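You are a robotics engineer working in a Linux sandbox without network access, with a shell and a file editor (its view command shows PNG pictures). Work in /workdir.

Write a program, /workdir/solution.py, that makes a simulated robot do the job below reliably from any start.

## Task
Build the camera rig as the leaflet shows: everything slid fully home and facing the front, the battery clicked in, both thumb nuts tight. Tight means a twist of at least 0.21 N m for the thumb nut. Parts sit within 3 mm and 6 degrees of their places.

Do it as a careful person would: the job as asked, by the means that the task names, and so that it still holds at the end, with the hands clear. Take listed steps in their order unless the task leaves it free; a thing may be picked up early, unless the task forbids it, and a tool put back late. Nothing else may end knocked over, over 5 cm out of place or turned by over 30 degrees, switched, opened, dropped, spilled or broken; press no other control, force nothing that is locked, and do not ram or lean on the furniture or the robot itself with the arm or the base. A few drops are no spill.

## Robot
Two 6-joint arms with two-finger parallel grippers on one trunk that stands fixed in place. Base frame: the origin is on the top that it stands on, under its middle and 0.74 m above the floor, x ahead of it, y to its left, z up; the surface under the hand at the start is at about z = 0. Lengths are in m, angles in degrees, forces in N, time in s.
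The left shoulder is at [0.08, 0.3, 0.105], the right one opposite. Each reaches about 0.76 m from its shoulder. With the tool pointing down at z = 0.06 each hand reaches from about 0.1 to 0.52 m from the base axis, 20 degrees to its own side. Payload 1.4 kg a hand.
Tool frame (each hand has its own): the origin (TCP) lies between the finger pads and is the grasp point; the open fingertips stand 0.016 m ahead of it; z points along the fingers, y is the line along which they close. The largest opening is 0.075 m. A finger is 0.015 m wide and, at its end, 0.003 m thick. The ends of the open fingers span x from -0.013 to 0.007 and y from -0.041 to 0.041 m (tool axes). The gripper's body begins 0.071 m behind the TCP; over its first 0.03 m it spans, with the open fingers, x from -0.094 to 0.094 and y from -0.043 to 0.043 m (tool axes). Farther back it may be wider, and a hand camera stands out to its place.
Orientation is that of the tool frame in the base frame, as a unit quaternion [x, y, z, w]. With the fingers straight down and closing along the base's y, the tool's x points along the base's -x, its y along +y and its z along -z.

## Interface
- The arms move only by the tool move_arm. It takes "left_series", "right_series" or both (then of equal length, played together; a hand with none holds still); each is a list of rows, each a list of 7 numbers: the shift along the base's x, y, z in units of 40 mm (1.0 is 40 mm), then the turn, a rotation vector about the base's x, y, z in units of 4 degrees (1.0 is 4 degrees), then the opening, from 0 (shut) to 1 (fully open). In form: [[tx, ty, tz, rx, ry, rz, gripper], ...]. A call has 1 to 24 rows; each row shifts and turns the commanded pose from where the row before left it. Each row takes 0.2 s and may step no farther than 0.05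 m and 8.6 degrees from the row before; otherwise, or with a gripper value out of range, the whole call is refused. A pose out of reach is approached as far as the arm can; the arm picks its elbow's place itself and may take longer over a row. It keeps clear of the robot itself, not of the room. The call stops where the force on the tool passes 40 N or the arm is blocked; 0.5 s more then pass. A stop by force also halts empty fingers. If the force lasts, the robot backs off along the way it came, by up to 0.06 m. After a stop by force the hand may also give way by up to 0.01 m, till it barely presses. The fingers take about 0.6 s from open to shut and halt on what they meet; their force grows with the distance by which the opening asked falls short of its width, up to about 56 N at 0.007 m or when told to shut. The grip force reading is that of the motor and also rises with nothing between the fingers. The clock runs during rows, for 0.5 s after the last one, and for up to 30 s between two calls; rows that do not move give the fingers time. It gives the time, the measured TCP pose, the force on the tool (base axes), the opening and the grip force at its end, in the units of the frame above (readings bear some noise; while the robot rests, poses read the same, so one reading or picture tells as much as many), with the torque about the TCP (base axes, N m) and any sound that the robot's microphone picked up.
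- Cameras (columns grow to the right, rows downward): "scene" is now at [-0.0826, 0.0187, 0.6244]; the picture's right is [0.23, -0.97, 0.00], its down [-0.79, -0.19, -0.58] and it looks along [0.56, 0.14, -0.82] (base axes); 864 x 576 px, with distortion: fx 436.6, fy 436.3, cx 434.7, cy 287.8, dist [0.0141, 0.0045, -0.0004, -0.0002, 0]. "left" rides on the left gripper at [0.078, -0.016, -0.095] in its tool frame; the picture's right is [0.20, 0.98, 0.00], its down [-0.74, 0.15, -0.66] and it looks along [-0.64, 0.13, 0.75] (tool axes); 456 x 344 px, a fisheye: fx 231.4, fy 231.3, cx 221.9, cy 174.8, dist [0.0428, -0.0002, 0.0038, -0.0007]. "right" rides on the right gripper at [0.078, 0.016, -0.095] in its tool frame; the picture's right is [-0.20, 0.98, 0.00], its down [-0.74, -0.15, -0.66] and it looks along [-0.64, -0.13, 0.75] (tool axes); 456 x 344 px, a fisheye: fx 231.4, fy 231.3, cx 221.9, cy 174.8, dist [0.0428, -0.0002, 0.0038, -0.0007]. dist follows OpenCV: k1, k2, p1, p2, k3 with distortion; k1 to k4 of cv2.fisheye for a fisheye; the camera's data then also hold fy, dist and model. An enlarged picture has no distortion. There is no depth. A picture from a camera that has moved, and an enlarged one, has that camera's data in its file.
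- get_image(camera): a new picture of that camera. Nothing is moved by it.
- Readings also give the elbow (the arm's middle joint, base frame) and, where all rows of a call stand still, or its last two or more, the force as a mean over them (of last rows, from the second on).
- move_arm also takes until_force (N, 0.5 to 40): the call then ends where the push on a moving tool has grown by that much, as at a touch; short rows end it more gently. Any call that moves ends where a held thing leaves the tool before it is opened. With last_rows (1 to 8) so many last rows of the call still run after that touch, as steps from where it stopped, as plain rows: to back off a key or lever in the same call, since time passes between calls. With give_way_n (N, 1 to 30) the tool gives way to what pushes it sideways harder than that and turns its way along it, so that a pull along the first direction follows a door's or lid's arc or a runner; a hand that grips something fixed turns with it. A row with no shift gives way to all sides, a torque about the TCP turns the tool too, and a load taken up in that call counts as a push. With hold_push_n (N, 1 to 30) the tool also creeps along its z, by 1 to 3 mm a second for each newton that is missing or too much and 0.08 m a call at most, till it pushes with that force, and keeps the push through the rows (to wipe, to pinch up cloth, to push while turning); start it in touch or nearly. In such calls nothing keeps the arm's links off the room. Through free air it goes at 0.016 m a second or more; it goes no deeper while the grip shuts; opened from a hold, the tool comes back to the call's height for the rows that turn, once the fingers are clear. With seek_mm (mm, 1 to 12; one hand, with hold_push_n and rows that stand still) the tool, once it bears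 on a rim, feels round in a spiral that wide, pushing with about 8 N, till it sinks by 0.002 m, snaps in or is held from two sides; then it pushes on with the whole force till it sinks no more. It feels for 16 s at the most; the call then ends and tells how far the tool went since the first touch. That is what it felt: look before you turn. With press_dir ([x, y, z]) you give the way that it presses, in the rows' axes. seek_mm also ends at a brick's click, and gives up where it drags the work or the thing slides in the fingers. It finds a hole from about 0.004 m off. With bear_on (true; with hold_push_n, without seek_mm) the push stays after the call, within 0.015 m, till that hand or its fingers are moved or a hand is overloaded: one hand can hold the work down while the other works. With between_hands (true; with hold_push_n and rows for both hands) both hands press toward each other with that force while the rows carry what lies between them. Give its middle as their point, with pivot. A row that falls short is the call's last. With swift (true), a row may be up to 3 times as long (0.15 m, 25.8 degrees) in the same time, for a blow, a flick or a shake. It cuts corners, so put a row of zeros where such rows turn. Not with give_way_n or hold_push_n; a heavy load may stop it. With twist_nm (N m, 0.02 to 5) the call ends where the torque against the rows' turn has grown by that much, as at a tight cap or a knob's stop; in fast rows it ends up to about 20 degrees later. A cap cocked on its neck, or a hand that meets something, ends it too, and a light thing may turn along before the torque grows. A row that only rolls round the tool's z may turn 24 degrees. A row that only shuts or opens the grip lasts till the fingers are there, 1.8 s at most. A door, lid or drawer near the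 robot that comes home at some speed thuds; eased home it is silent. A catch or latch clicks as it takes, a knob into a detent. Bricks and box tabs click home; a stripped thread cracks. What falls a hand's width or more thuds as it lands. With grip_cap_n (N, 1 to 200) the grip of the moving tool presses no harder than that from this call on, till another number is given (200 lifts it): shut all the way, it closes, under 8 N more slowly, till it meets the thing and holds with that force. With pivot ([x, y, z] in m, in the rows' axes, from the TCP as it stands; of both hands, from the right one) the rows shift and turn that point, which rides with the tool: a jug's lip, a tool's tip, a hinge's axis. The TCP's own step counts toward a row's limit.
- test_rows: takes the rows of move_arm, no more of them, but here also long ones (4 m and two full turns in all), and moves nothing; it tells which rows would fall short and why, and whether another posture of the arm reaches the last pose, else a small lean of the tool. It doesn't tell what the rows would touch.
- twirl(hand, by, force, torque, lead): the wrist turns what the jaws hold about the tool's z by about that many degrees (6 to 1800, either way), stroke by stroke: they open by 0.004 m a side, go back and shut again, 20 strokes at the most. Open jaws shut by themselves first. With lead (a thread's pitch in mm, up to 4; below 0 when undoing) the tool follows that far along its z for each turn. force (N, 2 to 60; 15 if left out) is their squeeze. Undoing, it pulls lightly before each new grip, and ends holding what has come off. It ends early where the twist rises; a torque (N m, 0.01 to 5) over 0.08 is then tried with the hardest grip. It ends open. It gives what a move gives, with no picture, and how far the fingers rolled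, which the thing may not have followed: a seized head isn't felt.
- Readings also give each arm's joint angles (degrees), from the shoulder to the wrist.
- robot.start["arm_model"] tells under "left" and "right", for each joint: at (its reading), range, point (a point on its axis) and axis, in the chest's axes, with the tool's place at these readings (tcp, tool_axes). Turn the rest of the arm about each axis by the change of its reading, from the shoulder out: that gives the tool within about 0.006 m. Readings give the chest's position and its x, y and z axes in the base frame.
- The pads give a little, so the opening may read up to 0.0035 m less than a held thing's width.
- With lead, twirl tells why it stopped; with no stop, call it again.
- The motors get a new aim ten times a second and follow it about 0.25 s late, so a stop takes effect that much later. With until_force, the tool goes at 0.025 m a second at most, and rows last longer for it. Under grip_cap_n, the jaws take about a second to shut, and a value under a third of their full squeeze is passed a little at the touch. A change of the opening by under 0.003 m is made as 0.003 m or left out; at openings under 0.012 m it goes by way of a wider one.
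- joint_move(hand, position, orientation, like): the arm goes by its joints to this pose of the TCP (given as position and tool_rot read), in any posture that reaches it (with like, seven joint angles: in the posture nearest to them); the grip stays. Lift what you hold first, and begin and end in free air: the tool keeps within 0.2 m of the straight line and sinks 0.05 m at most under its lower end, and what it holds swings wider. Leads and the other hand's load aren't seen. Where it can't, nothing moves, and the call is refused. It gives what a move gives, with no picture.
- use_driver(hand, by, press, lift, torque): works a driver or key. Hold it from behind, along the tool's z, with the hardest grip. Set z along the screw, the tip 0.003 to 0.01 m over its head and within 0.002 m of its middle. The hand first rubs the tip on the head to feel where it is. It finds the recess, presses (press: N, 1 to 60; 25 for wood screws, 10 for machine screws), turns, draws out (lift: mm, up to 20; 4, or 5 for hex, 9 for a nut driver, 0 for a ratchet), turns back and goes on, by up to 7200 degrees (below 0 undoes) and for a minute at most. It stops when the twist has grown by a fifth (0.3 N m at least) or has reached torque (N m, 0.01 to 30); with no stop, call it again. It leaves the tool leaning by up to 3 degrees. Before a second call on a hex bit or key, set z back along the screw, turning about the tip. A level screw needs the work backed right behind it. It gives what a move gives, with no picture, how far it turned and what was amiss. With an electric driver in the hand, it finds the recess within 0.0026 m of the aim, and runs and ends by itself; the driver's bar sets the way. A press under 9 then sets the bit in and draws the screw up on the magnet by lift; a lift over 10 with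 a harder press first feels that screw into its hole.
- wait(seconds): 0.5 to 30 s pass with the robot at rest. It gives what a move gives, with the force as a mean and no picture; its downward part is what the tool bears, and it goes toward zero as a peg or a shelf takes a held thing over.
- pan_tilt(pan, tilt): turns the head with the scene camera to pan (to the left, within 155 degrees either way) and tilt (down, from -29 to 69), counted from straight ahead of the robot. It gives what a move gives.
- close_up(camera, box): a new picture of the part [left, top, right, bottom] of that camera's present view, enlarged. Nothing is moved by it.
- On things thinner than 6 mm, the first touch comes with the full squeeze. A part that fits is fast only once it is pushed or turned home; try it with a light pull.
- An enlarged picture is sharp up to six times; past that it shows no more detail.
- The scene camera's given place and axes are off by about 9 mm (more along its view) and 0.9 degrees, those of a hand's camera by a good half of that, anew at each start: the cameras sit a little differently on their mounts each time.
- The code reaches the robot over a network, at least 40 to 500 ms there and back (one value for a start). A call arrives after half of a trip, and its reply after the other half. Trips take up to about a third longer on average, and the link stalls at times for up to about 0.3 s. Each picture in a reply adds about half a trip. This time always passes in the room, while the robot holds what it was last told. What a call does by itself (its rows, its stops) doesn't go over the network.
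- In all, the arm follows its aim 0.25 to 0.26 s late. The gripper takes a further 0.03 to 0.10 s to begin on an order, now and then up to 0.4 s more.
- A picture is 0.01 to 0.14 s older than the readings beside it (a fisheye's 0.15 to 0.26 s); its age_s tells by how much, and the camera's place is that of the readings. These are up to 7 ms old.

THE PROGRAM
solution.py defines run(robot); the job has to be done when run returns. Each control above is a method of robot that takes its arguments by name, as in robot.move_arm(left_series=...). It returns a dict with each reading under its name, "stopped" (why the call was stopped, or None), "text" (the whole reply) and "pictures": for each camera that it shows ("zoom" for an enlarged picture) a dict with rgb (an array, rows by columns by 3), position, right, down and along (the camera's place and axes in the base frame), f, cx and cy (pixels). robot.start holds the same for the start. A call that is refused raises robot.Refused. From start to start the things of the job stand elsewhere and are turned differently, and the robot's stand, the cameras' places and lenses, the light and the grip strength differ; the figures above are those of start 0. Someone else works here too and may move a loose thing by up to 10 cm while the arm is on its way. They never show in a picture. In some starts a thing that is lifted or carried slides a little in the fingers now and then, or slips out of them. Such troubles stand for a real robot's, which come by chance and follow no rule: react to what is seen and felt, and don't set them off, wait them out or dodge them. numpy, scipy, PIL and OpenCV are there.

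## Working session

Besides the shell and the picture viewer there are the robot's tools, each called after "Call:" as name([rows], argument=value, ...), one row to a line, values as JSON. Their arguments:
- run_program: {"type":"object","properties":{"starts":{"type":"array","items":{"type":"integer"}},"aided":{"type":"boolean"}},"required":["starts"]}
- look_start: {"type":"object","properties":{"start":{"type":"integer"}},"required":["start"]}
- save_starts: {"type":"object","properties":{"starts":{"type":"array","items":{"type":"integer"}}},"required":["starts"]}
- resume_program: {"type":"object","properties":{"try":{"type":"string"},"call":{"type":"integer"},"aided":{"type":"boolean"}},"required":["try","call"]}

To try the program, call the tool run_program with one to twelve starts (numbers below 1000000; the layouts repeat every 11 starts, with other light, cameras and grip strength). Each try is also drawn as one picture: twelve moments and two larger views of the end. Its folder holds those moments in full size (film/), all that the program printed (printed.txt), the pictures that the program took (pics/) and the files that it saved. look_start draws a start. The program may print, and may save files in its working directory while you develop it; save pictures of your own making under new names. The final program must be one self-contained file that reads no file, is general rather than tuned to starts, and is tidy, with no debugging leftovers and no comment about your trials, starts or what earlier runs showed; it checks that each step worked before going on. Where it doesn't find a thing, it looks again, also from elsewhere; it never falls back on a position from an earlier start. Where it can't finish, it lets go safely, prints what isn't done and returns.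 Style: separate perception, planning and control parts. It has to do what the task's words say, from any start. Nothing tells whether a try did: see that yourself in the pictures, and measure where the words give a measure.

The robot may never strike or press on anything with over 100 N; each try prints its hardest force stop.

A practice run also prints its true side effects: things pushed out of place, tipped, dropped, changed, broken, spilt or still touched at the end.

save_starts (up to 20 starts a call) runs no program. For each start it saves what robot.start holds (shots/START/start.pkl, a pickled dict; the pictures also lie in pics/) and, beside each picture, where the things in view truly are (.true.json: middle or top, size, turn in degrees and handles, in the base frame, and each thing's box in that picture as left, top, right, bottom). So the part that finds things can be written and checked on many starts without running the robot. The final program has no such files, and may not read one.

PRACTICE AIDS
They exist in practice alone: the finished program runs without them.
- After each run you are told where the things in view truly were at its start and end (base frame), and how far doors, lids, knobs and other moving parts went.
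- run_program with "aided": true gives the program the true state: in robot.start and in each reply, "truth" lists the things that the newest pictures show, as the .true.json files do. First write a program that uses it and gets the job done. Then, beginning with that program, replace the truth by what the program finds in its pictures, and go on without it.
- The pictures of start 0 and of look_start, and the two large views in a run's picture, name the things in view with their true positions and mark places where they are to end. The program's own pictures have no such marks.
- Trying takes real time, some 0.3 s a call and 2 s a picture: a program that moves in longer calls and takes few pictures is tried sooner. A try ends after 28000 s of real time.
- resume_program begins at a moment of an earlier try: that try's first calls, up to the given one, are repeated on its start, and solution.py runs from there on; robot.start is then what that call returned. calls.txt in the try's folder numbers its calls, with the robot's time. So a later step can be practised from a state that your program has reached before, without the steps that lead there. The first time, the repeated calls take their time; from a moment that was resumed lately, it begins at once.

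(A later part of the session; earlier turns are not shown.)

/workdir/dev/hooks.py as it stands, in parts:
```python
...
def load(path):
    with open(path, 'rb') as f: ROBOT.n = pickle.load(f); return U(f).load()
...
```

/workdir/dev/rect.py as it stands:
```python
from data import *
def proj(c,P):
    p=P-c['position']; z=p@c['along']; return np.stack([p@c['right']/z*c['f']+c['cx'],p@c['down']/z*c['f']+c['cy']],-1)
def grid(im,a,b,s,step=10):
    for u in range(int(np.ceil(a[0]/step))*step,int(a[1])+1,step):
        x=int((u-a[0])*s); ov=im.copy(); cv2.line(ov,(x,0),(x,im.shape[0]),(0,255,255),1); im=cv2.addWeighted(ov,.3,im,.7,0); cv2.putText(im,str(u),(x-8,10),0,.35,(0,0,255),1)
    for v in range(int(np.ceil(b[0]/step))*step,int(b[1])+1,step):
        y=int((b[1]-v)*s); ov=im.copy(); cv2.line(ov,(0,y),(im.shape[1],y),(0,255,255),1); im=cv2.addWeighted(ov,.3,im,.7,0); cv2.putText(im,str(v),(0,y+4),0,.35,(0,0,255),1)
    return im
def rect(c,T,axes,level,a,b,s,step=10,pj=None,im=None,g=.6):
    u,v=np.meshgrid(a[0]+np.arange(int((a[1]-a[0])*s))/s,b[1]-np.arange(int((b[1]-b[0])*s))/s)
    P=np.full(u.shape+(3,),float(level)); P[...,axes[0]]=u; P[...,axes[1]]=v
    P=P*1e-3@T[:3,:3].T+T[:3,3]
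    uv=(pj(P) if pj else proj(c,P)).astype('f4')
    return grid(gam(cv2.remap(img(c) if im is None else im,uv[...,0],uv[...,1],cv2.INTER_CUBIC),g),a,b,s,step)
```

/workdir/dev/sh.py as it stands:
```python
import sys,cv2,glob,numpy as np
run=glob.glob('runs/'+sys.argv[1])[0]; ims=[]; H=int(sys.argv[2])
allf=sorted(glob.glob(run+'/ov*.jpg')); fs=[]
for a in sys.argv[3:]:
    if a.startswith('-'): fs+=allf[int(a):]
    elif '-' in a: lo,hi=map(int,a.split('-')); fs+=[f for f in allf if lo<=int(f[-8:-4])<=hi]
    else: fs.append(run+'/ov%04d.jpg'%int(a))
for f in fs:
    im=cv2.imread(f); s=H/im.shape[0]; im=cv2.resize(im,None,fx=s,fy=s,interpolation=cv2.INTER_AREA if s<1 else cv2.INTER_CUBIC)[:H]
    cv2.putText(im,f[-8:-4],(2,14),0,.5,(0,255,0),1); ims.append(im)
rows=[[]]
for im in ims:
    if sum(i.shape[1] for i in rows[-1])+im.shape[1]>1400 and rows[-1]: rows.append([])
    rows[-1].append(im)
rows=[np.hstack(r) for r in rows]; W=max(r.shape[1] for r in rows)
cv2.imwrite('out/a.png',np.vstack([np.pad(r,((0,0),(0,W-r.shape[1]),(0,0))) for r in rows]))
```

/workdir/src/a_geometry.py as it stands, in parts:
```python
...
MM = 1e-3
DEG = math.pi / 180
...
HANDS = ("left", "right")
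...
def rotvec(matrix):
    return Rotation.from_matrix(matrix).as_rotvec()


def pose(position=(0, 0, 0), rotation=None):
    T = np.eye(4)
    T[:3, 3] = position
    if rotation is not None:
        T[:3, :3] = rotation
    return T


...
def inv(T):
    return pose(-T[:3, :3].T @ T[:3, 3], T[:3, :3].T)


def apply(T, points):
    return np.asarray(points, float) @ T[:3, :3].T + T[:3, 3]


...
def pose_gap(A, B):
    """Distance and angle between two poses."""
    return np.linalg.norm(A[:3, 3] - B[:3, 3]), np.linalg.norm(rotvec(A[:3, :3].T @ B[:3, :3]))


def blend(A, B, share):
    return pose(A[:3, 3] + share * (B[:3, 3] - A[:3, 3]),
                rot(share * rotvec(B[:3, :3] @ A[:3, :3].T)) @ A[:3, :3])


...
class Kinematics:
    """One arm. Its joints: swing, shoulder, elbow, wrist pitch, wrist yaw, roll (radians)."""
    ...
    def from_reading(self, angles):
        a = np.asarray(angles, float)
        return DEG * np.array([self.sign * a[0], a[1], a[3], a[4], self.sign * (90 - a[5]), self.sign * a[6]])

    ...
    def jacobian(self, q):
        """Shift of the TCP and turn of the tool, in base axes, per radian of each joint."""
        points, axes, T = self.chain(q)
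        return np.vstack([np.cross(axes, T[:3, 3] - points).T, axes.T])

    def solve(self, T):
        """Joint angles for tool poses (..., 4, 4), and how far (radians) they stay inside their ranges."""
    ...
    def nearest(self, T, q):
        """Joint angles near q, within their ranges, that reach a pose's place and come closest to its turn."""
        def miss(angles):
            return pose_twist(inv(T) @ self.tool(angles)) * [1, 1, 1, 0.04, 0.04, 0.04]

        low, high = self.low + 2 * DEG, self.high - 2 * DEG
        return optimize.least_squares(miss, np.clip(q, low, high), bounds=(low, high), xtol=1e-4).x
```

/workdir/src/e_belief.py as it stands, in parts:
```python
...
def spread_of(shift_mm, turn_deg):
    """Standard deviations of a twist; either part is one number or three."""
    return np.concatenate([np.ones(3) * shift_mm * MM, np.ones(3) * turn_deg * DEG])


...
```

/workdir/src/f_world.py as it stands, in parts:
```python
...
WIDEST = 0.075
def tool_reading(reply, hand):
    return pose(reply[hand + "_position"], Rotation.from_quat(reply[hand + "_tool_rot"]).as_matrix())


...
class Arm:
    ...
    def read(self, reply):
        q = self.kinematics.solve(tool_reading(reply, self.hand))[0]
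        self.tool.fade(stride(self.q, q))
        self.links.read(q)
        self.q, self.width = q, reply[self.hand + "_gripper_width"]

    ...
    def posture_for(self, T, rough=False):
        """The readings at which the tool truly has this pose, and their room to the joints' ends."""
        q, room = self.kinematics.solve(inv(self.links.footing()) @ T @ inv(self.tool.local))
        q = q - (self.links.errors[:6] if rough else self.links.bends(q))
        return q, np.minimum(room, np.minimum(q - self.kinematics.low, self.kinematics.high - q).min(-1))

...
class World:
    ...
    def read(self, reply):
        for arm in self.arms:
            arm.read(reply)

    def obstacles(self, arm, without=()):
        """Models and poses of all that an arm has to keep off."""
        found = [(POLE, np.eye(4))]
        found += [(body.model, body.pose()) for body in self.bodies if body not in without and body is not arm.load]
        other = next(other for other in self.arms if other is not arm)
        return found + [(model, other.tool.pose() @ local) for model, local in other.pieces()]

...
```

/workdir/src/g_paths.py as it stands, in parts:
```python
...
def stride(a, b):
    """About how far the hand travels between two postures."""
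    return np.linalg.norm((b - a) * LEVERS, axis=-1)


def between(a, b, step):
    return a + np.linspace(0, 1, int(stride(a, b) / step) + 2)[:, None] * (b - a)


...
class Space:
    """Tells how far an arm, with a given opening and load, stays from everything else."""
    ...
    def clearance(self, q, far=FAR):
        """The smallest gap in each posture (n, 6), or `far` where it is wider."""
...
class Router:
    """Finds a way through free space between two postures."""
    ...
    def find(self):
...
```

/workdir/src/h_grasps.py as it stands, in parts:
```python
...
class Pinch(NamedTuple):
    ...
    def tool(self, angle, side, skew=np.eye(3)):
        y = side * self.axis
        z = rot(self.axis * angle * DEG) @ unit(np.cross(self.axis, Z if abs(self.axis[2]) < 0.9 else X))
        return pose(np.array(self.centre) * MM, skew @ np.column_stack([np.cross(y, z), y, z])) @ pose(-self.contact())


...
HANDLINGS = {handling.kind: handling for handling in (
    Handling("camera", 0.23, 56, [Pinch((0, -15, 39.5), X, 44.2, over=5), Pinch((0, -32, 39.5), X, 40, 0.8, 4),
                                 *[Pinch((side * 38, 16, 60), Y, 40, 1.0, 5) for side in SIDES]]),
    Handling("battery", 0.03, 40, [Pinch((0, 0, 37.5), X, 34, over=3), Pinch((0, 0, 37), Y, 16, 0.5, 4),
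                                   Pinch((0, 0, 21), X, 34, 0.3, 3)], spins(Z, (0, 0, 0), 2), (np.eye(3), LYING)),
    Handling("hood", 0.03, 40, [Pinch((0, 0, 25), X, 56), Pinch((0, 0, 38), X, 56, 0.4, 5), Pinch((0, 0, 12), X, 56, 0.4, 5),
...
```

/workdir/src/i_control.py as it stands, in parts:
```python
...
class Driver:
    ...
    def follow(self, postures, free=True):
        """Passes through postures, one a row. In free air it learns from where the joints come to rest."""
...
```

```bash
cd /workdir; cat runs/030*/log.txt | cut -c1-150; python3 dev/sh.py '030*' 300 535-560
```

```text
526 ===== windshield
526 leg windshield [('l', (0, -10, 15.5), False, 45, 1.0), ('l', (0, -10, 15.5), False, 79, 0.8)]
529      see l windshield 1.06 133mm [-0.4 -1.9 1.0 0.2 0.0 0.1] 
531      see l windshield 1.03 126mm [-0.0 -0.5 0.0 -0.2 0.0 0.2] 
533 at grasp [0.5 1.2 0.0 -0.0 -0.1 0.5]
534 width 0.0278 31.4 2.4
536      see l windshield 0.93 76mm [0.4 0.7 -0.2 -0.1 -0.0 0.2] 
536 in hand 0.9307 [0.2 0.7 -0.2 -0.1 -0.0 0.1] [0.4 0.8 0.7 1.9 0.9 0.9]
539      see l windshield 0.62 75mm [0.1 0.1 -0.2 -0.1 -0.0 0.0] 
539 in hand 0.62 [0.0 0.1 -0.1 -0.2 -0.0 0.0] [0.4 0.7 0.6 1.9 0.9 0.9]
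540      see l stand 0.92 1122mm [-0.9 0.2 1.3 -0.1 0.2 -0.2] 
540      see l bar 0.82 915mm [-0.4 -0.1 -0.5 0.0 -0.0 0.0] 
540      see l microphone 0.88 52mm [0.2 -0.1 0.4 -0.0 -0.0 0.0] 
540      see l windshield 0.48 73mm [0.1 0.1 -0.3 -0.1 -0.0 0.1] BAD
541      see l stand 0.00 0mm [0.0 0.0 0.0 0.0 0.0 0.0] BAD
541      see l bar 1.10 471mm [-0.3 -0.2 0.4 -0.0 -0.1 0.0] 
541      see l microphone 1.17 80mm [-0.3 -0.1 0.5 -0.0 0.3 0.1] 
541      see l windshield 0.60 76mm [0.1 0.1 -0.2 -0.1 -0.0 0.0] 
542      see s stand 0.93 195mm [-0.0 0.2 -0.0 0.1 0.0 -0.1] 
542      see s bar 1.16 801mm [0.0 -0.0 0.2 -0.0 -0.0 0.1] 
542      see s microphone 1.03 411mm [-0.0 -0.2 -0.1 -0.5 -0.0 0.3] 
542      see s windshield 1.01 79mm [0.4 0.0 0.3 0.0 0.0 -0.7] 
544      see l stand 0.00 0mm [0.0 0.0 0.0 0.0 0.0 0.0] BAD
544      see l bar 1.00 372mm [-0.5 -0.1 0.2 0.0 -0.1 0.1] 
544      see l microphone 1.06 60mm [-0.0 0.0 -0.0 0.0 0.1 0.1] 
544      see l windshield 0.73 75mm [0.1 0.1 -0.1 -0.0 -0.0 0.0] 
545      see s stand 0.95 217mm [-0.0 0.2 -0.0 0.1 0.0 -0.1] 
545      see s bar 1.16 717mm [0.1 0.0 0.2 -0.0 -0.0 0.1] 
545      see s microphone 1.04 350mm [0.0 -0.0 -0.1 0.1 0.0 -0.0] 
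545      see s windshield 0.95 79mm [0.2 -0.1 -0.1 -0.8 0.0 -0.4] 
545 hover [0.8 -43.6 1.2 -1.1 0.2 0.6] F [1.5 0.3 1.3]
545 doubt [0.5 0.5 0.5 1.1 1.1 0.8]
546      trim [0.4, 0.4, -0.7] [0.0, 0.0, 0.0, 0.4, 0.0, 0.0] [0.08, 0.45, 0.15, 2.54, 0.08, 0.24]
547      trim [-1.2, -1.5, 6.8] [-0.46, -1.49, 0.0, 0.0, 0.0, 0.0] [-0.34, -1.38, 0.16, -0.04, -0.23, 0.27]
548      trim [-1.2, -1.4, 1.5] [-0.6, 0.0, 0.0, 0.0, 0.78, 0.0] [-0.62, 0.0, 0.09, 0.66, 1.09, -0.59]
548 trimmed [-1.3 -51.8 0.1 -3.1 1.8 0.8] F [ 0.2  0.6 -0.6]
549 peck [1.0 -33.7 1.1 -0.8 0.3 -0.3] F [2.1 0.5 2.4]
550 in [0.0 1.4 1.7 -1.0 0.5 0.0] F [-0.9 -4.  -1.7]
553      see l stand 0.00 0mm [0.0 0.0 0.0 0.0 0.0 0.0] BAD
553      see l bar 1.11 590mm [-0.4 0.1 1.3 0.1 -0.1 0.1] 
553      see l microphone 0.91 69mm [0.3 0.0 0.0 0.0 -0.0 -0.0] 
553      see l windshield 0.86 142mm [-0.0 -3.1 -2.0 2.4 -0.0 -0.4] 
554      see s stand 1.05 327mm [0.0 0.2 0.1 -0.0 0.0 -0.0] 
554      see s bar 1.16 447mm [-0.1 -0.0 0.1 -0.0 -0.0 0.0] 
554      see s microphone 1.21 165mm [0.3 0.0 -0.3 0.4 0.2 -0.1] 
554      see s windshield 1.01 114mm [0.2 0.9 0.1 -0.5 -0.0 -0.7] 
554 free [0.1 -0.5 -0.8 0.7 0.4 -0.8] F [-2.   0.3 -2.1]
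554 truth {'name': 'foam windshield', 'centre': [0.346, 0.079, 0.18], 'size': [0.03, 0.052, 0.03], 'yaw': -133.0, 'tilt': 79, 'foot_top_z': [0.162, 0.
554 SAVED windshield
```

View /workdir/out/a.png

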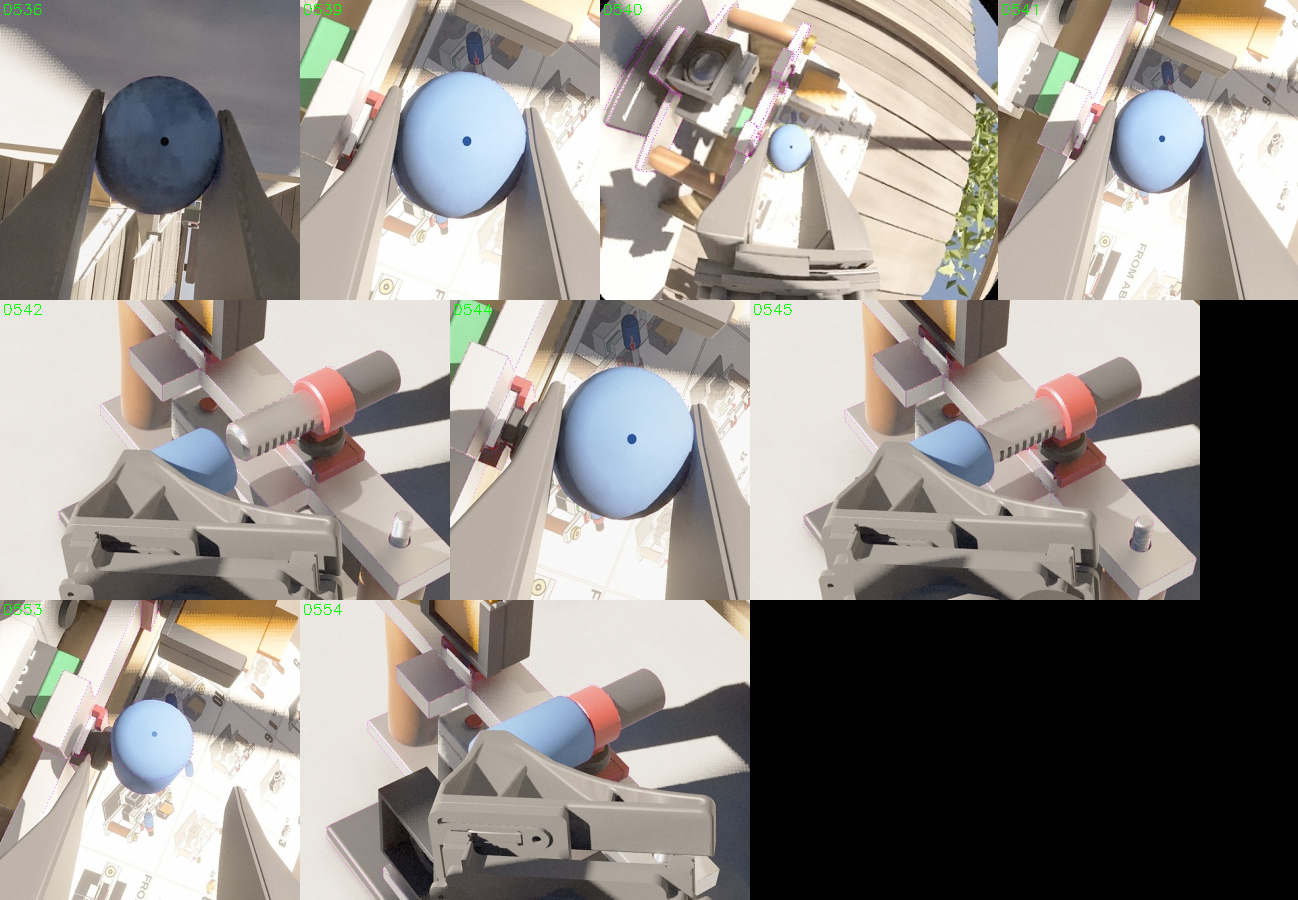

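```bash
cd /workdir; sed -n '535,548p' runs/030*/calls.txt | cut -c1-140; cat > solution.py <<'E'
def run(robot):
    out=open('log.txt','w')
    def show(t,r): out.write(f"{t} {r['left_joint angles']} {r['left_position']} {r['left_tool_rot']} {r['left_contact_force']}\n")
    show('start',robot.start); out.write(robot.start['text'][:900]+'\n')
    for n in (1,1,3,3,10,10):
        show(n,robot.move_arm(left_series=[[0]*7]*n))
    show('wait',robot.wait(seconds=3))
    for s in (1,-1,1,-1):
        show('z',robot.move_arm(left_series=[[0,0,.125*s,0,0,0,0]]*2+[[0]*7]))
        show('z.',robot.move_arm(left_series=[[0]*7]*5))
E
python3 - <<'E'
import pickle,numpy as np,glob
np.set_printoptions(precision=2,suppress=True,linewidth=170)
D=np.pi/180
f=open(glob.glob('/workdir/runs/030*/follow.pkl')[0],'rb')
while True:
    try: d=pickle.load(f)
    except EOFError: break
    print(len(d['postures']),d['postures'][-1]/D,'q',d['q']/D,'cmd',d['command']/D)
E
```

```text
535 967.5 s move_arm
536 967.7 s close_up
537 973.5 s move_arm
538 975.4 s move_arm
539 975.7 s close_up
540 976.0 s get_image
541 976.5 s close_up
542 976.9 s close_up
543 978.3 s move_arm
544 978.5 s close_up
545 979.0 s close_up
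546 980.4 s move_arm
547 981.5 s move_arm
548 982.6 s move_arm
32 [ -76.9   -17.1   140.94   73.77   44.06 -112.1 ] q [ -77.44  -16.8   141.07   73.68   44.49 -112.36] cmd [ -77.2   -16.47  140.93   74.85   45.02 -112.62]
3 [ -71.2   -18.17  145.44   65.21   45.41 -104.5 ] q [ -71.3   -18.67  145.55   64.48   45.38 -104.28] cmd [ -70.84  -18.73  145.37   64.98   46.01 -103.88]
3 [-65.99 -18.64 149.1   57.11  46.08 -97.5 ] q [-66.21 -18.69 149.12  56.89  46.11 -97.95] cmd [-65.58 -18.67 148.96  57.39  46.7  -97.06]
1 [-65.95 -18.63 149.14  57.01  46.09 -97.43] q [-66.1  -18.58 149.27  57.2   46.18 -97.32] cmd [-65.42 -18.51 148.99  57.97  46.62 -96.61]
4 [-65.78 -22.06 143.96  65.75  46.13 -96.64] q [-65.44 -22.47 143.66  66.22  46.09 -95.91] cmd [-65.24 -22.35 142.41  67.38  46.7  -95.91]
29 [-71.13 -16.67 142.98  -2.26  70.48  49.78] q [-70.89 -15.93 141.46   1.01  70.38  47.85] cmd [-70.52 -16.09 141.43  -1.83  71.13  50.53]
1 [-70.16 -15.2  142.34  -5.17  69.81  51.86] q [-70.14 -14.98 141.37  -3.27  69.91  51.23] cmd [-69.68 -14.95 142.26  -5.26  69.52  53.12]
6 [-69.27 -13.63 142.26  -9.28  68.64  54.14] q [-69.2  -13.39 141.46  -7.95  68.4   54.17] cmd [-68.84 -13.54 142.18 -10.29  68.02  55.88]
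8 [-66.01  -5.43 136.82 -15.32  65.71  57.66] q [-65.99  -5.52 136.05 -13.34  65.84  57.67] cmd [-65.58  -5.34 135.61 -16.33  65.08  59.4 ]
3 [-65.99  -5.52 136.05 -13.34  65.84  57.67] q [-65.9   -5.5  135.11 -13.    65.48  57.61] cmd [-65.56  -5.42 134.85 -14.3   65.17  59.39]
6 [-72.45  -8.58 133.84  -0.18  71.12  48.51] q [-72.41  -8.17 132.95   1.84  71.11  47.67] cmd [-72.45  -9.11 132.63   0.37  71.5   48.97]
```

Call:
resume_program(try="030_start9", call=538)

```text
start 9: the program ran to its end; ended at 1001 s after 15 calls; force stops 0; side effects: vr muff is still touched; picture: runs/031_start9/film.png
truly, at the start (base frame, m): rig stand middle [0.397, 0.092, 0.082], turned -133.0 degrees; compact camera middle [0.572, 0.258, 0.035], turned -150.0 degrees; lens hood middle [0.717, 0.306, 0.025], turned -55.0 degrees; wooden grip middle [0.711, 0.232, 0.048], turned 6.0 degrees; wooden grip middle [0.217, -0.159, 0.048], turned 76.0 degrees; top bar middle [0.298, 0.388, 0.009], turned -136.0 degrees; camera light middle [0.116, -0.125, 0.03], turned -169.0 degrees; colour filter middle [0.216, -0.034, 0.034], turned -131.0 degrees; shotgun microphone middle [0.021, -0.186, 0.024], turned 134.0 degrees; foam windshield middle [0.208, 0.216, 0.015], turned -60.0 degrees; camera battery middle [0.351, 0.227, 0.022], turned -129.0 degrees; thumb nut middle [0.389, 0.302, 0.008], turned -10.0 degrees; thumb nut middle [0.246, 0.135, 0.008], turned -4.0 degrees; filter holder middle [0.216, -0.034, 0.011], turned -131.0 degrees; rig leaflet middle [0.575, -0.08, 0.273], turned -135.0 degrees
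truly, at the end (base frame, m): rig stand middle [0.397, 0.092, 0.082], turned -133.0 degrees; compact camera middle [0.389, 0.101, 0.075], turned -134.0 degrees; lens hood middle [0.362, 0.126, 0.079], turned -134.0 degrees; wooden grip middle [0.473, 0.165, 0.087], turned 107.0 degrees; wooden grip middle [0.329, 0.012, 0.088], turned 137.0 degrees; top bar middle [0.394, 0.097, 0.144], turned -133.0 degrees; camera light middle [0.432, 0.123, 0.177], turned -132.0 degrees; colour filter middle [0.426, 0.128, 0.195], turned -132.0 degrees; shotgun microphone middle [0.367, 0.06, 0.171], turned -134.0 degrees; foam windshield middle [0.311, 0.11, 0.188], turned -135.0 degrees; camera battery middle [0.382, 0.069, 0.113], turned -134.0 degrees; thumb nut middle [0.473, 0.165, 0.154], turned -78.0 degrees; filter holder middle [0.217, -0.035, 0.011], turned -131.0 degrees; rig leaflet middle [0.575, -0.08, 0.273], turned -135.0 degrees
```

```bash
cd /workdir; cat runs/031*/log.txt | cut -c1-190
```

```text
start [70.9, -16.0, 0.0, 141.5, 0.9, 160.4, -48.0] [0.298, 0.1247, 0.1828] [0.496, 0.595, 0.431, 0.463] [0.1, 1.6, -1.0]
clock: 975.4
left_position: [0.298, 0.1247, 0.1828]
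left_tool_rot: [0.496, 0.595, 0.431, 0.463]
left_contact_force: [0.1, 1.6, -1.0]
left_ft_torque: [-0.03, 0.05, 0.0]
left_gripper_width: 0.0278
left_grasp_force: 1.9
left_joint angles: [70.9, -16.0, 0.0, 141.5, 0.9, 160.4, -48.0]
left_elbow: [0.043, 0.3499, 0.3592]
right_position: [-0.0142, -0.4959, 0.2391]
right_tool_rot: [0.791, 0.553, -0.216, 0.148]
right_contact_force: [-0.8, 0.0, 1.3]
right_ft_torque: [0.01, 0.01, -0.01]
right_gripper_width: 0.075
right_grasp_force: 0.2
right_joint angles: [-110.5, -25.4, 0.0, 99.4, 75.6, 90.1, -0.5]
right_elbow: [0.0929, -0.2129, 0.344]
left joints allow a turn about the tool's z of: [70.0, -170.0]
chest position: [0.0001, 0.0, 0.1052]
chest axes: [[1.0, 0.0, 0.0], [0.0, 1.0, 0.0], [0.0, 0.0, 1.0]]
head pan, tilt: [13.0, 47.5]
1 [70.9, -16.0, 0.0, 141.5, 0.9, 160.4, -48.0] [0.298, 0.1247, 0.1829] [0.496, 0.595, 0.431, 0.463] [-0.3, 2.0, -0.9]
1 [70.9, -16.0, 0.0, 141.5, 0.9, 160.4, -48.0] [0.2981, 0.1247, 0.1829] [0.496, 0.595, 0.431, 0.463] [-0.2, 1.0, -0.2]
3 [70.9, -16.0, 0.0, 141.5, 0.9, 160.4, -48.0] [0.2981, 0.1247, 0.183] [0.496, 0.595, 0.431, 0.463] [-0.3, 2.2, -1.6]
3 [70.9, -16.0, 0.0, 141.4, 0.9, 160.4, -48.0] [0.2981, 0.1246, 0.1831] [0.496, 0.595, 0.431, 0.463] [0.1, 2.4, -1.9]
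10 [70.9, -16.0, 0.0, 141.4, 0.9, 160.4, -48.0] [0.2982, 0.1246, 0.1833] [0.496, 0.595, 0.431, 0.463] [-0.9, 1.4, -1.0]
10 [70.8, -15.9, 0.0, 141.4, 0.9, 160.4, -48.0] [0.2987, 0.1243, 0.1835] [0.495, 0.595, 0.431, 0.464] [-0.2, 1.8, -1.2]
wait [70.8, -15.9, 0.0, 141.3, 0.9, 160.4, -48.0] [0.2988, 0.1243, 0.1837] [0.495, 0.595, 0.431, 0.464] [-0.5, 2.4, -0.3]
z [70.8, -16.2, 0.0, 139.6, 2.8, 160.4, -48.0] [0.2994, 0.1226, 0.191] [0.496, 0.595, 0.431, 0.463] [0.5, -0.4, -2.2]
z. [70.8, -16.2, 0.0, 139.6, 2.8, 160.4, -48.0] [0.2994, 0.1226, 0.1912] [0.495, 0.595, 0.432, 0.464] [0.4, 0.0, -2.5]
z [70.8, -16.1, 0.0, 140.2, 0.9, 160.4, -48.1] [0.2999, 0.1214, 0.1901] [0.489, 0.598, 0.427, 0.47] [-0.9, -0.2, 2.1]
z. [70.8, -16.1, 0.0, 140.2, 0.9, 160.4, -48.1] [0.3, 0.1215, 0.19] [0.489, 0.598, 0.427, 0.47] [-0.8, 0.2, 1.3]
z [70.8, -16.2, 0.0, 139.7, 2.9, 160.5, -48.2] [0.2992, 0.123, 0.1911] [0.496, 0.594, 0.433, 0.462] [-0.1, 0.0, -2.1]
z. [70.8, -16.2, 0.0, 139.7, 2.9, 160.5, -48.2] [0.2992, 0.123, 0.1913] [0.496, 0.594, 0.433, 0.462] [-0.2, 0.6, -2.3]
z [70.8, -16.0, 0.0, 140.2, 0.8, 160.5, -48.2] [0.3, 0.1213, 0.1904] [0.488, 0.598, 0.428, 0.471] [-1.1, -0.5, 1.2]
z. [70.8, -16.0, 0.0, 140.2, 0.8, 160.5, -48.2] [0.3, 0.1214, 0.1903] [0.488, 0.598, 0.428, 0.471] [-1.0, 0.7, 0.7]
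```

```bash
cd /workdir; cat > dev/f1.py <<'E'
exec(open('dev/env.py').read())
st=pickle.load(open('shots/9/start.pkl','rb'))
def loadf(fn):
    f=open(fn,'rb'); L=[]
    while True:
        try: L.append(pickle.load(f))
        except EOFError: return L
def design(d,K):
    q=d['q']; J=K.jacobian(q); R=K.tool(q)[:3,:3]; B=np.eye(6); B[3:,3:]=R
    off=np.linalg.solve(J,B*spread_of(1,1))/DEG
    load=np.zeros(6) if d['load'] is None else d['unit']*HANDLINGS[d['load']].mass/DEG
    return np.diag(d['lean']),off,np.diag(d['g']),np.eye(6),load[:,None]
for grp in sys.argv[1:]:
  for hand in HANDS:
    K=Kinematics(hand,st['arm_model'][hand])
    L=[d for r in grp.split(',') for fn in glob.glob(f'runs/{r}*/follow.pkl') for d in loadf(fn) if d['free'] and d['hand']==hand and np.abs(d['command']-d['q']).max()<4*DEG]
    if len(L)<8: continue
    y=np.concatenate([(d['command']-d['q'])/DEG for d in L]); Ds=[design(d,K) for d in L]
    ok=np.concatenate([np.abs(d['lean'])>.99 for d in L])
    print(grp,hand,len(L))
    for name,use in (('joint',(0,3,4)),('cart',(0,1,4)),('cart+g',(0,1,2,4)),('all',(0,1,2,3,4))):
        A=np.vstack([np.hstack([D[i] for i in use]) for D in Ds]); w=ok*1.
        for _ in range(5):
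            x=np.linalg.solve(A.T@(A*w[:,None])+.003*np.eye(A.shape[1]),A.T@(w*y)); r=y-A@x; w=ok/(1+(r/.3)**2)
        rr=np.where(ok,r,np.nan).reshape(-1,6); print('  ',name,'rms',np.sqrt(np.nanmean(rr**2,0)),'mad',np.nanmedian(np.abs(rr),0)); print('       ',x)
E
ls runs/*/follow.pkl | tr '\n' ' '; python3 dev/f1.py 013,014 028,030 023
```

```text
runs/013_start3/follow.pkl runs/013_start9/follow.pkl runs/014_start9/follow.pkl runs/015_start9/follow.pkl runs/016_start9/follow.pkl runs/017_start9/follow.pkl runs/018_start9/follow.pkl runs/019_start9/follow.pkl runs/020_start9/follow.pkl runs/021_start9/follow.pkl runs/022_start9/follow.pkl runs/023_start9/follow.pkl runs/024_start9/follow.pkl runs/025_start9/follow.pkl runs/026_start9/follow.pkl runs/027_start9/follow.pkl runs/028_start9/follow.pkl runs/029_start9/follow.pkl runs/030_start9/follow.pkl 013,014 left 78
   joint rms [0.2  0.43 0.39 0.38 0.21 0.22] mad [0.06 0.31 0.22 0.22 0.13 0.13]
        [ 0.22  0.6   0.58  0.41  0.33  0.36  0.1  -0.01 -0.14  0.03 -0.02  0.05  0.96]
   cart rms [0.17 0.35 0.37 0.31 0.25 0.19] mad [0.08 0.27 0.21 0.17 0.18 0.11]
        [ 0.28  0.67  0.59  0.4   0.34  0.37  0.27  1.27  1.02 -0.11 -0.08 -0.06  0.98]
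   cart+g rms [0.16 0.34 0.36 0.3  0.25 0.19] mad [0.07 0.25 0.2  0.18 0.12 0.11]
        [ 0.26  0.39  0.62  0.41  0.32  0.36  0.1   1.25  1.43 -0.11 -0.08 -0.05  0.    0.04 -0.   -0.22  0.57 -0.18  0.97]
   all rms [0.16 0.28 0.37 0.3  0.24 0.19] mad [0.07 0.2  0.18 0.16 0.12 0.12]
        [ 0.25  0.6   0.62  0.4   0.32  0.36  0.04  1.38  1.49 -0.1  -0.04 -0.03  0.    0.06  0.02 -0.17  0.4  -0.24 -0.04 -0.43 -0.09 -0.12 -0.   -0.03  0.96]
028,030 left 22
   joint rms [0.2  0.35 0.71 0.83 0.19 0.57] mad [0.13 0.17 0.29 0.35 0.09 0.12]
        [ 0.25  0.32  0.33  0.68  0.49  0.48  0.14 -0.1  -0.39  0.42  0.2   0.02  1.15]
   cart rms [0.12 0.24 0.18 0.31 0.12 0.2 ] mad [0.09 0.11 0.13 0.18 0.09 0.12]
        [ 0.24  0.44  0.55  0.44  0.48  0.45  0.97  0.58  2.73 -0.45 -0.23  0.15  0.97]
   cart+g rms [0.12 0.23 0.19 0.31 0.11 0.2 ] mad [0.08 0.09 0.13 0.23 0.07 0.14]
        [ 0.23  0.39  0.55  0.43  0.47  0.45  0.84  0.88  2.6  -0.46 -0.21  0.14  0.    0.02 -0.01 -0.04 -0.2   0.04  0.95]
   all rms [0.11 0.21 0.13 0.33 0.12 0.22] mad [0.11 0.11 0.07 0.18 0.09 0.12]
        [ 0.24  0.37  0.56  0.4   0.49  0.46  0.57  0.38  3.32 -0.41 -0.19  0.8   0.    0.06  0.09 -0.12 -0.32 -0.1   0.12 -0.25 -0.3  -0.24 -0.04 -0.56  0.83]
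023 left 8
   joint rms [0.21 0.21 0.4  0.7  0.18 0.11] mad [0.05 0.11 0.28 0.08 0.11 0.03]
        [ 0.42  0.05  0.83  0.47  0.45  0.66  0.21  0.05 -0.17  0.24  0.18 -0.2   0.58]
   cart rms [0.19 0.15 0.2  0.63 0.17 0.14] mad [0.07 0.05 0.08 0.13 0.17 0.07]
        [ 0.35  0.36  0.62  0.45  0.46  0.6   0.93  1.95  0.24 -0.24  0.23 -0.34  0.75]
   cart+g rms [0.19 0.15 0.19 0.63 0.18 0.12] mad [0.06 0.08 0.07 0.12 0.15 0.07]
        [ 0.38 -0.49  0.6   0.46  0.47  0.62  1.18  1.89  0.06 -0.26  0.31 -0.36  0.    0.1   0.02 -0.1  -0.47  0.04  0.76]
   all rms [0.21 0.17 0.15 0.66 0.17 0.07] mad [0.05 0.08 0.03 0.06 0.17 0.05]
        [ 0.38 -0.4   0.59  0.45  0.44  0.67  0.58  1.49  1.45 -0.03  0.27  1.27  0.    0.15 -0.01  0.57 -0.45  0.03  0.2  -0.4   0.37 -0.75  0.1  -1.55  0.73]
```

```bash
cd /workdir; mkdir -p old; cp -r src old/src_ctx4; cat > src/i_control.py <<'E'


# =====================================================================================
# Control: moving a soft arm with friction in its joints
# =====================================================================================

class Trouble(Exception):
    """A step did not work; it may be tried anew."""


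class Driver:
    """Moves one arm. Postures are those that the joints should read; the commands lie beyond them.

    A small filter learns how far the robot's own aim lies from the reckoned one, the sag and the friction.
    """

    STIFFNESS = np.array([80.0, 80, 80, 5, 5, 5])
    FRICTION = np.array([0.25, 0.45, 0.55, 0.43, 0.4, 0.38]) * DEG
    SCATTER = np.array([0.12, 0.18, 0.18, 0.18, 0.12, 0.14]) * DEG
    AIM_DOUBT = np.diag(np.concatenate([spread_of(2.5, 0.5), np.zeros(12)]) ** 2)
    ROWS = 24

    def __init__(self, world, arm):
        self.world, self.robot, self.arm, self.kinematics = world, world.robot, arm, arm.kinematics
        self.command, self.opening, self.squeeze = arm.q.copy(), WIDEST, None
        self.lean, self.sag, self.friction = np.zeros(6), np.zeros(6), self.FRICTION.copy()
        self.doubt = self.AIM_DOUBT + np.diag(np.concatenate([np.zeros(6), self.SCATTER, 0.2 * self.FRICTION]) ** 2)
        self.force, self.moment, self.heard = np.zeros(3), np.zeros(3), ""

    def rows(self, commands):
        """Rows of move_arm through some commanded postures, split where they are too long."""
        rows, before = [], self.kinematics.tool(self.command)
        for q in commands:
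            q = np.clip(q, self.kinematics.low + 0.3 * DEG, self.kinematics.high - 0.3 * DEG)
            q[2] = max(q[2], 17 * DEG)
            distance, angle = pose_gap(before, self.kinematics.tool(q))
            count = int(max(distance / 0.045, angle / (7.5 * DEG))) + 1
            for T in self.kinematics.tool(np.linspace(self.command, q, count + 1)[1:]):
                rows.append([*(T[:3, 3] - before[:3, 3]) / 0.04, *rotvec(T[:3, :3] @ before[:3, :3].T) / (4 * DEG),
                             self.opening / WIDEST])
                before = T
            self.command = q
        return np.array(rows).tolist()

    def send(self, commands, **options):
        hand, rows = self.arm.hand, self.rows(commands)
        for first in range(0, len(rows), self.ROWS):
            reply = self.robot.move_arm(**{hand + "_series": rows[first:first + self.ROWS]}, **options)
            self.world.read(reply)
            self.force, self.moment = np.array(reply[hand + "_contact_force"]), np.array(reply[hand + "_ft_torque"])
            self.heard += "".join(line for line in reply["text"].split("\n") if line.startswith("heard"))
            if reply["stopped"] or "out of reach" in reply["text"]:
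                self.command, self.lean = self.arm.q.copy(), np.zeros(6)
                self.doubt += 2 * self.AIM_DOUBT
                raise Trouble(f"the {hand} arm was stopped: {reply['stopped'] or 'out of reach'}")

    def give(self, q, force, point):
        """How far the commands must lie beyond a posture for the hand to exert a force at a point of the tool."""
        lever = self.kinematics.tool(q)[:3, :3] @ point
        return self.kinematics.jacobian(q).T @ np.concatenate([force, np.cross(lever, force)]) / self.STIFFNESS

    def bearing(self, q):
        """The part of the command that carries the load."""
        load = self.arm.load
        if load is None:
            return self.sag
        return self.sag + self.give(q, 9.81 * HANDLINGS[load.kind].mass * Z, apply(load.local, load.model.centre))

    def commands(self, postures):
        found, before = [], self.arm.q
        for q in postures:
            self.lean = np.clip(self.lean + (q - before) / (0.15 * DEG), -1, 1)
            found.append(q + self.lean * self.friction + self.bearing(q))
            before = q
        return found

    def learn(self, start):
        """Takes in where the joints have come to rest in free air."""
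        q, axes = self.arm.q, np.eye(6)
        axes[3:, 3:] = self.kinematics.tool(q)[:3, :3]
        slopes = np.hstack([np.linalg.solve(self.kinematics.jacobian(q), axes), np.eye(6), np.diag(self.lean)])
        sliding = (np.abs(self.lean) > 0.99) & (np.abs(q - start) > 0.1 * DEG)
        noise = np.diag(np.where(sliding, self.SCATTER, self.friction) ** 2)
        miss = self.command - self.lean * self.friction - self.bearing(q) - q
        if miss @ np.linalg.solve(slopes @ self.doubt @ slopes.T + noise, miss) > 40:
            self.doubt += self.AIM_DOUBT
        gain = self.doubt @ slopes.T @ np.linalg.inv(slopes @ self.doubt @ slopes.T + noise)
        step = gain @ miss
        self.doubt -= gain @ slopes @ self.doubt
        self.command = self.command - slopes[:, :6] @ step[:6]
        self.sag, self.friction = self.sag + step[6:12], self.friction + step[12:]

    def forget(self, travel):
        """The sag that was learnt in one place holds less in the next."""
        keep = np.ones(18)
        keep[6:12] = math.exp(-travel / 0.12 - 0.05)
        self.sag = self.sag * keep[6:12]
        self.doubt = self.doubt * np.outer(keep, keep) + np.diag((1 - keep ** 2) * np.tile(1.3 * self.SCATTER, 3) ** 2)

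    def follow(self, postures, free=True):
        """Passes through postures, one a row; free tells that nothing is touched at the end."""
        start = self.arm.q
        if free:
            self.forget(stride(start, postures[-1]))
        commands = self.commands(postures)
        self.send(commands + commands[-1:])
        distance, angle = pose_gap(*self.kinematics.tool(np.array([postures[-1], self.arm.q])))
        if free and (distance > 0.025 or angle > 7 * DEG):
            self.doubt += 4 * self.AIM_DOUBT
            raise Trouble(f"the {self.arm.hand} arm has met something")
        if free:
            self.learn(start)

    def home_in(self, goal, onward, miss, tolerance):
        """Comes up to a posture till miss() is small, each joint from the side that it will go on from."""
        run_up = np.where(onward < goal, -1, 1) * np.maximum(np.abs(onward - goal), 0.3 * DEG)
        for attempt in range(8):
            self.follow([goal - share * run_up for share in (0.7, 1, 1, 0.6, 0.3, 0.1, 0)], free=False)
            self.sag = self.sag + (0.8 if attempt < 2 else 0.55) * np.clip(goal - self.arm.q, -DEG, DEG)
            if miss() < tolerance * (1 + 0.1 * attempt):
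                break

    def carry_on(self, changes):
        """Shifts the present command by some changes of posture, one a row."""
        commands = list(self.command + changes)
        self.send(commands + commands[-1:])

    def press(self, postures, force, point, ramp=2):
        """Passes through postures while the hand exerts a force (base axes) at a point of the tool."""
        postures = [postures[0]] * (ramp - 1) + list(postures)
        commands = [command + min(1, (i + 1) / ramp) * self.give(q, force, point)
                    for i, (q, command) in enumerate(zip(postures, self.commands(postures)))]
        self.send(commands + commands[-1:])

    def relax(self, rows=2):
        """Takes the force off where the hand stands."""
        self.lean = np.zeros(6)
        easy = self.arm.q + self.bearing(self.arm.q)
        self.send([*np.linspace(self.command, easy, rows)[1:], easy])

    def posture(self, T):
        q, room = self.arm.posture_for(T)
        if np.min(room) < 0:
            raise Trouble(f"a pose is out of the {self.arm.hand} arm's reach")
        return q

    def line(self, goal, step=8 * MM):
        """Postures along the straight way to a true tool pose."""
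        start = self.arm.tool.pose()
        distance, angle = pose_gap(start, goal)
        count = int(max(distance, 0.15 * angle) / step) + 1
        return self.posture(np.array([blend(start, goal, (i + 1) / count) for i in range(count)]))

    def glide(self, goal, step=8 * MM, free=True):
        self.follow(self.line(goal, step), free)

    def withdraw(self, offset):
        """Shifts the hand (base axes); where a joint is at its end, the hand leans instead."""
        postures, start = [self.arm.q], self.kinematics.tool(self.arm.q)
        for share in np.linspace(0, 1, int(np.linalg.norm(offset) / (6 * MM)) + 2)[1:]:
            postures.append(self.kinematics.nearest(pose(share * offset) @ start, postures[-1]))
        self.follow(postures[1:], free=False)

    def space(self):
        load = self.arm.load
        return Space(self.arm, self.world.obstacles(self.arm), self.world.wall,
                     self.opening if load is None else self.arm.width, None if load is None else (load.model, load.local))

    def travel(self, goal):
        """Goes through free space to a posture, the slower the nearer it is to something."""
        space = self.space()
        way = Router(space, self.arm.q, goal).find() or Router(space, self.arm.q, goal, 0.01).find()
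        if way is None:
            raise Trouble(f"there is no free way for the {self.arm.hand} arm")
        postures = []
        for a, b in zip(way, way[1:]):
            fine = between(a, b, 4 * MM)
            along = stride(a, fine)
            pace = np.clip(4 * MM + 0.7 * space.clearance(fine), 6 * MM, 0.04)
            pace[[0, -1]] = np.minimum(pace[[0, -1]], 0.01)
            pace = np.sqrt((pace ** 2 + 0.012 * np.abs(along[:, None] - along)).min(1))
            times = np.concatenate([[0], np.cumsum(np.diff(along) / pace[1:])])
            shares = np.interp(np.linspace(0, times[-1], int(times[-1]) + 2)[1:], times, np.linspace(0, 1, len(fine)))
            postures += list(a + shares[:, None] * (b - a))
        self.follow(postures)

    def shut(self, squeeze):
        options = {} if squeeze == self.squeeze else {"grip_cap_n": squeeze}
        self.opening, self.squeeze = 0.0, squeeze
        self.send([self.command] * 3, **options)

    def open(self, opening):
        self.opening = min(opening, WIDEST)
        self.follow([self.arm.q] * 3, free=False)

    def park(self):
        """Folds the arm away to its own side."""
        postures = np.array([[-self.kinematics.sign * swing, -25, 100, 75, 0, 0] for swing in (110, 125, 95, 140)]) * DEG
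        if stride(postures, self.arm.q).min() > 0.03:
            self.travel(postures[self.space().clearance(postures).argmax()])
E
cat > dev/f2.py <<'E'
exec(open('dev/env.py').read())
for k in range(0,11,2):
  st=pickle.load(open(f'shots/{k}/start.pkl','rb'))
  for h in HANDS:
    K=Kinematics(h,st['arm_model'][h]); T=tool_reading(st,h); q=K.from_reading(st[h+'_joint angles'])
    print(k,h,(K.solve(T)[0]-q)/DEG,(T[:3,3]-K.tool(q)[:3,3])/MM, st[h+'_joint angles'][:2], st[h+'_tool_rot'])
E
python3 dev/f2.py; grep -h "text:" runs/0[12]*/log.txt | sed 's/^[0-9]* //' | cut -c1-200| sort | uniq -c | sort -rn | head
```

```text
0 left [-0.05  0.06 -0.07  0.03  0.04 -0.05] [ 0.19 -0.21 -0.03] [0.5, 24.8] [0.0, 1.0, -0.004, -0.001]
0 right [ 0.04  0.11 -0.08  0.07 -0.    0.07] [ 0.11  0.26 -0.29] [-16.3, 23.9] [0.002, 1.0, 0.003, -0.001]
2 left [-0.06 -0.02 -0.06  0.    0.05 -0.05] [ 0.22 -0.21  0.3 ] [0.5, 24.8] [0.0, 1.0, -0.003, -0.002]
2 right [ 0.05 -0.    0.06 -0.04 -0.03  0.06] [-0.06  0.21 -0.21] [0.4, 25.4] [0.001, 1.0, 0.004, -0.008]
4 left [0.04 0.09 0.02 0.01 0.04 0.04] [-0.34  0.09 -0.45] [-50.2, 3.7] [0.0, 1.0, 0.001, -0.003]
4 right [-0.04 -0.01  0.07  0.    0.06 -0.03] [-0.29 -0.08 -0.22] [0.5, 25.4] [0.001, 1.0, 0.004, -0.005]
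6 left [-0.05 -0.02  0.06 -0.01  0.04 -0.05] [-0.18 -0.22 -0.1 ] [0.5, 24.8] [0.0, 1.0, -0.004, -0.002]
6 right [ 0.08 -0.02 -0.03 -0.03 -0.15  0.08] [0.25 0.13 0.21] [0.5, 25.5] [0.0, 1.0, 0.003, -0.008]
8 left [ 0.01  0.04 -0.03  0.02  0.03 -0.  ] [ 0.05  0.12 -0.1 ] [0.5, 24.7] [-0.001, 1.0, -0.004, -0.009]
8 right [-0.01 -0.01  0.01 -0.03  0.    0.12] [-0.    0.03 -0.01] [-58.7, 1.8] [0.002, 1.0, -0.005, -0.001]
10 left [ 0.04 -0.09  0.13 -0.09 -0.05 -0.05] [-0.16  0.08 -0.05] [0.6, 25.0] [0.0, 1.0, -0.003, -0.004]
10 right [-0.03 -0.05 -0.02  0.05 -0.05 -0.03] [-0.15 -0.28  0.31] [0.6, 4.1] [0.0, 1.0, 0.003, -0.006]
      1    text: left hand out of reach, approached as far as the arm can: row 4 (row 4: the arm would meet the robot's body; short by 0.005 m and 0.0 degrees)
      1    text: left hand out of reach, approached as far as the arm can: row 3 (row 3: the arm would meet the robot's body; short by 0.004 m and 0.0 degrees)
      1    text: left hand out of reach, approached as far as the arm can: row 2 (row 2: the arm would meet the robot's body; short by 0.006 m and 0.0 degrees)
      1    text: left hand out of reach, approached as far as the arm can: row 1 (row 1: the arm would meet the robot's body; short by 0.014 m and 2.0 degrees)
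      1    text: left hand out of reach, approached as far as the arm can: row 1 (row 1: the arm would meet the robot's body; short by 0.005 m and 1.0 degrees)
      1    text: heard: snap
```

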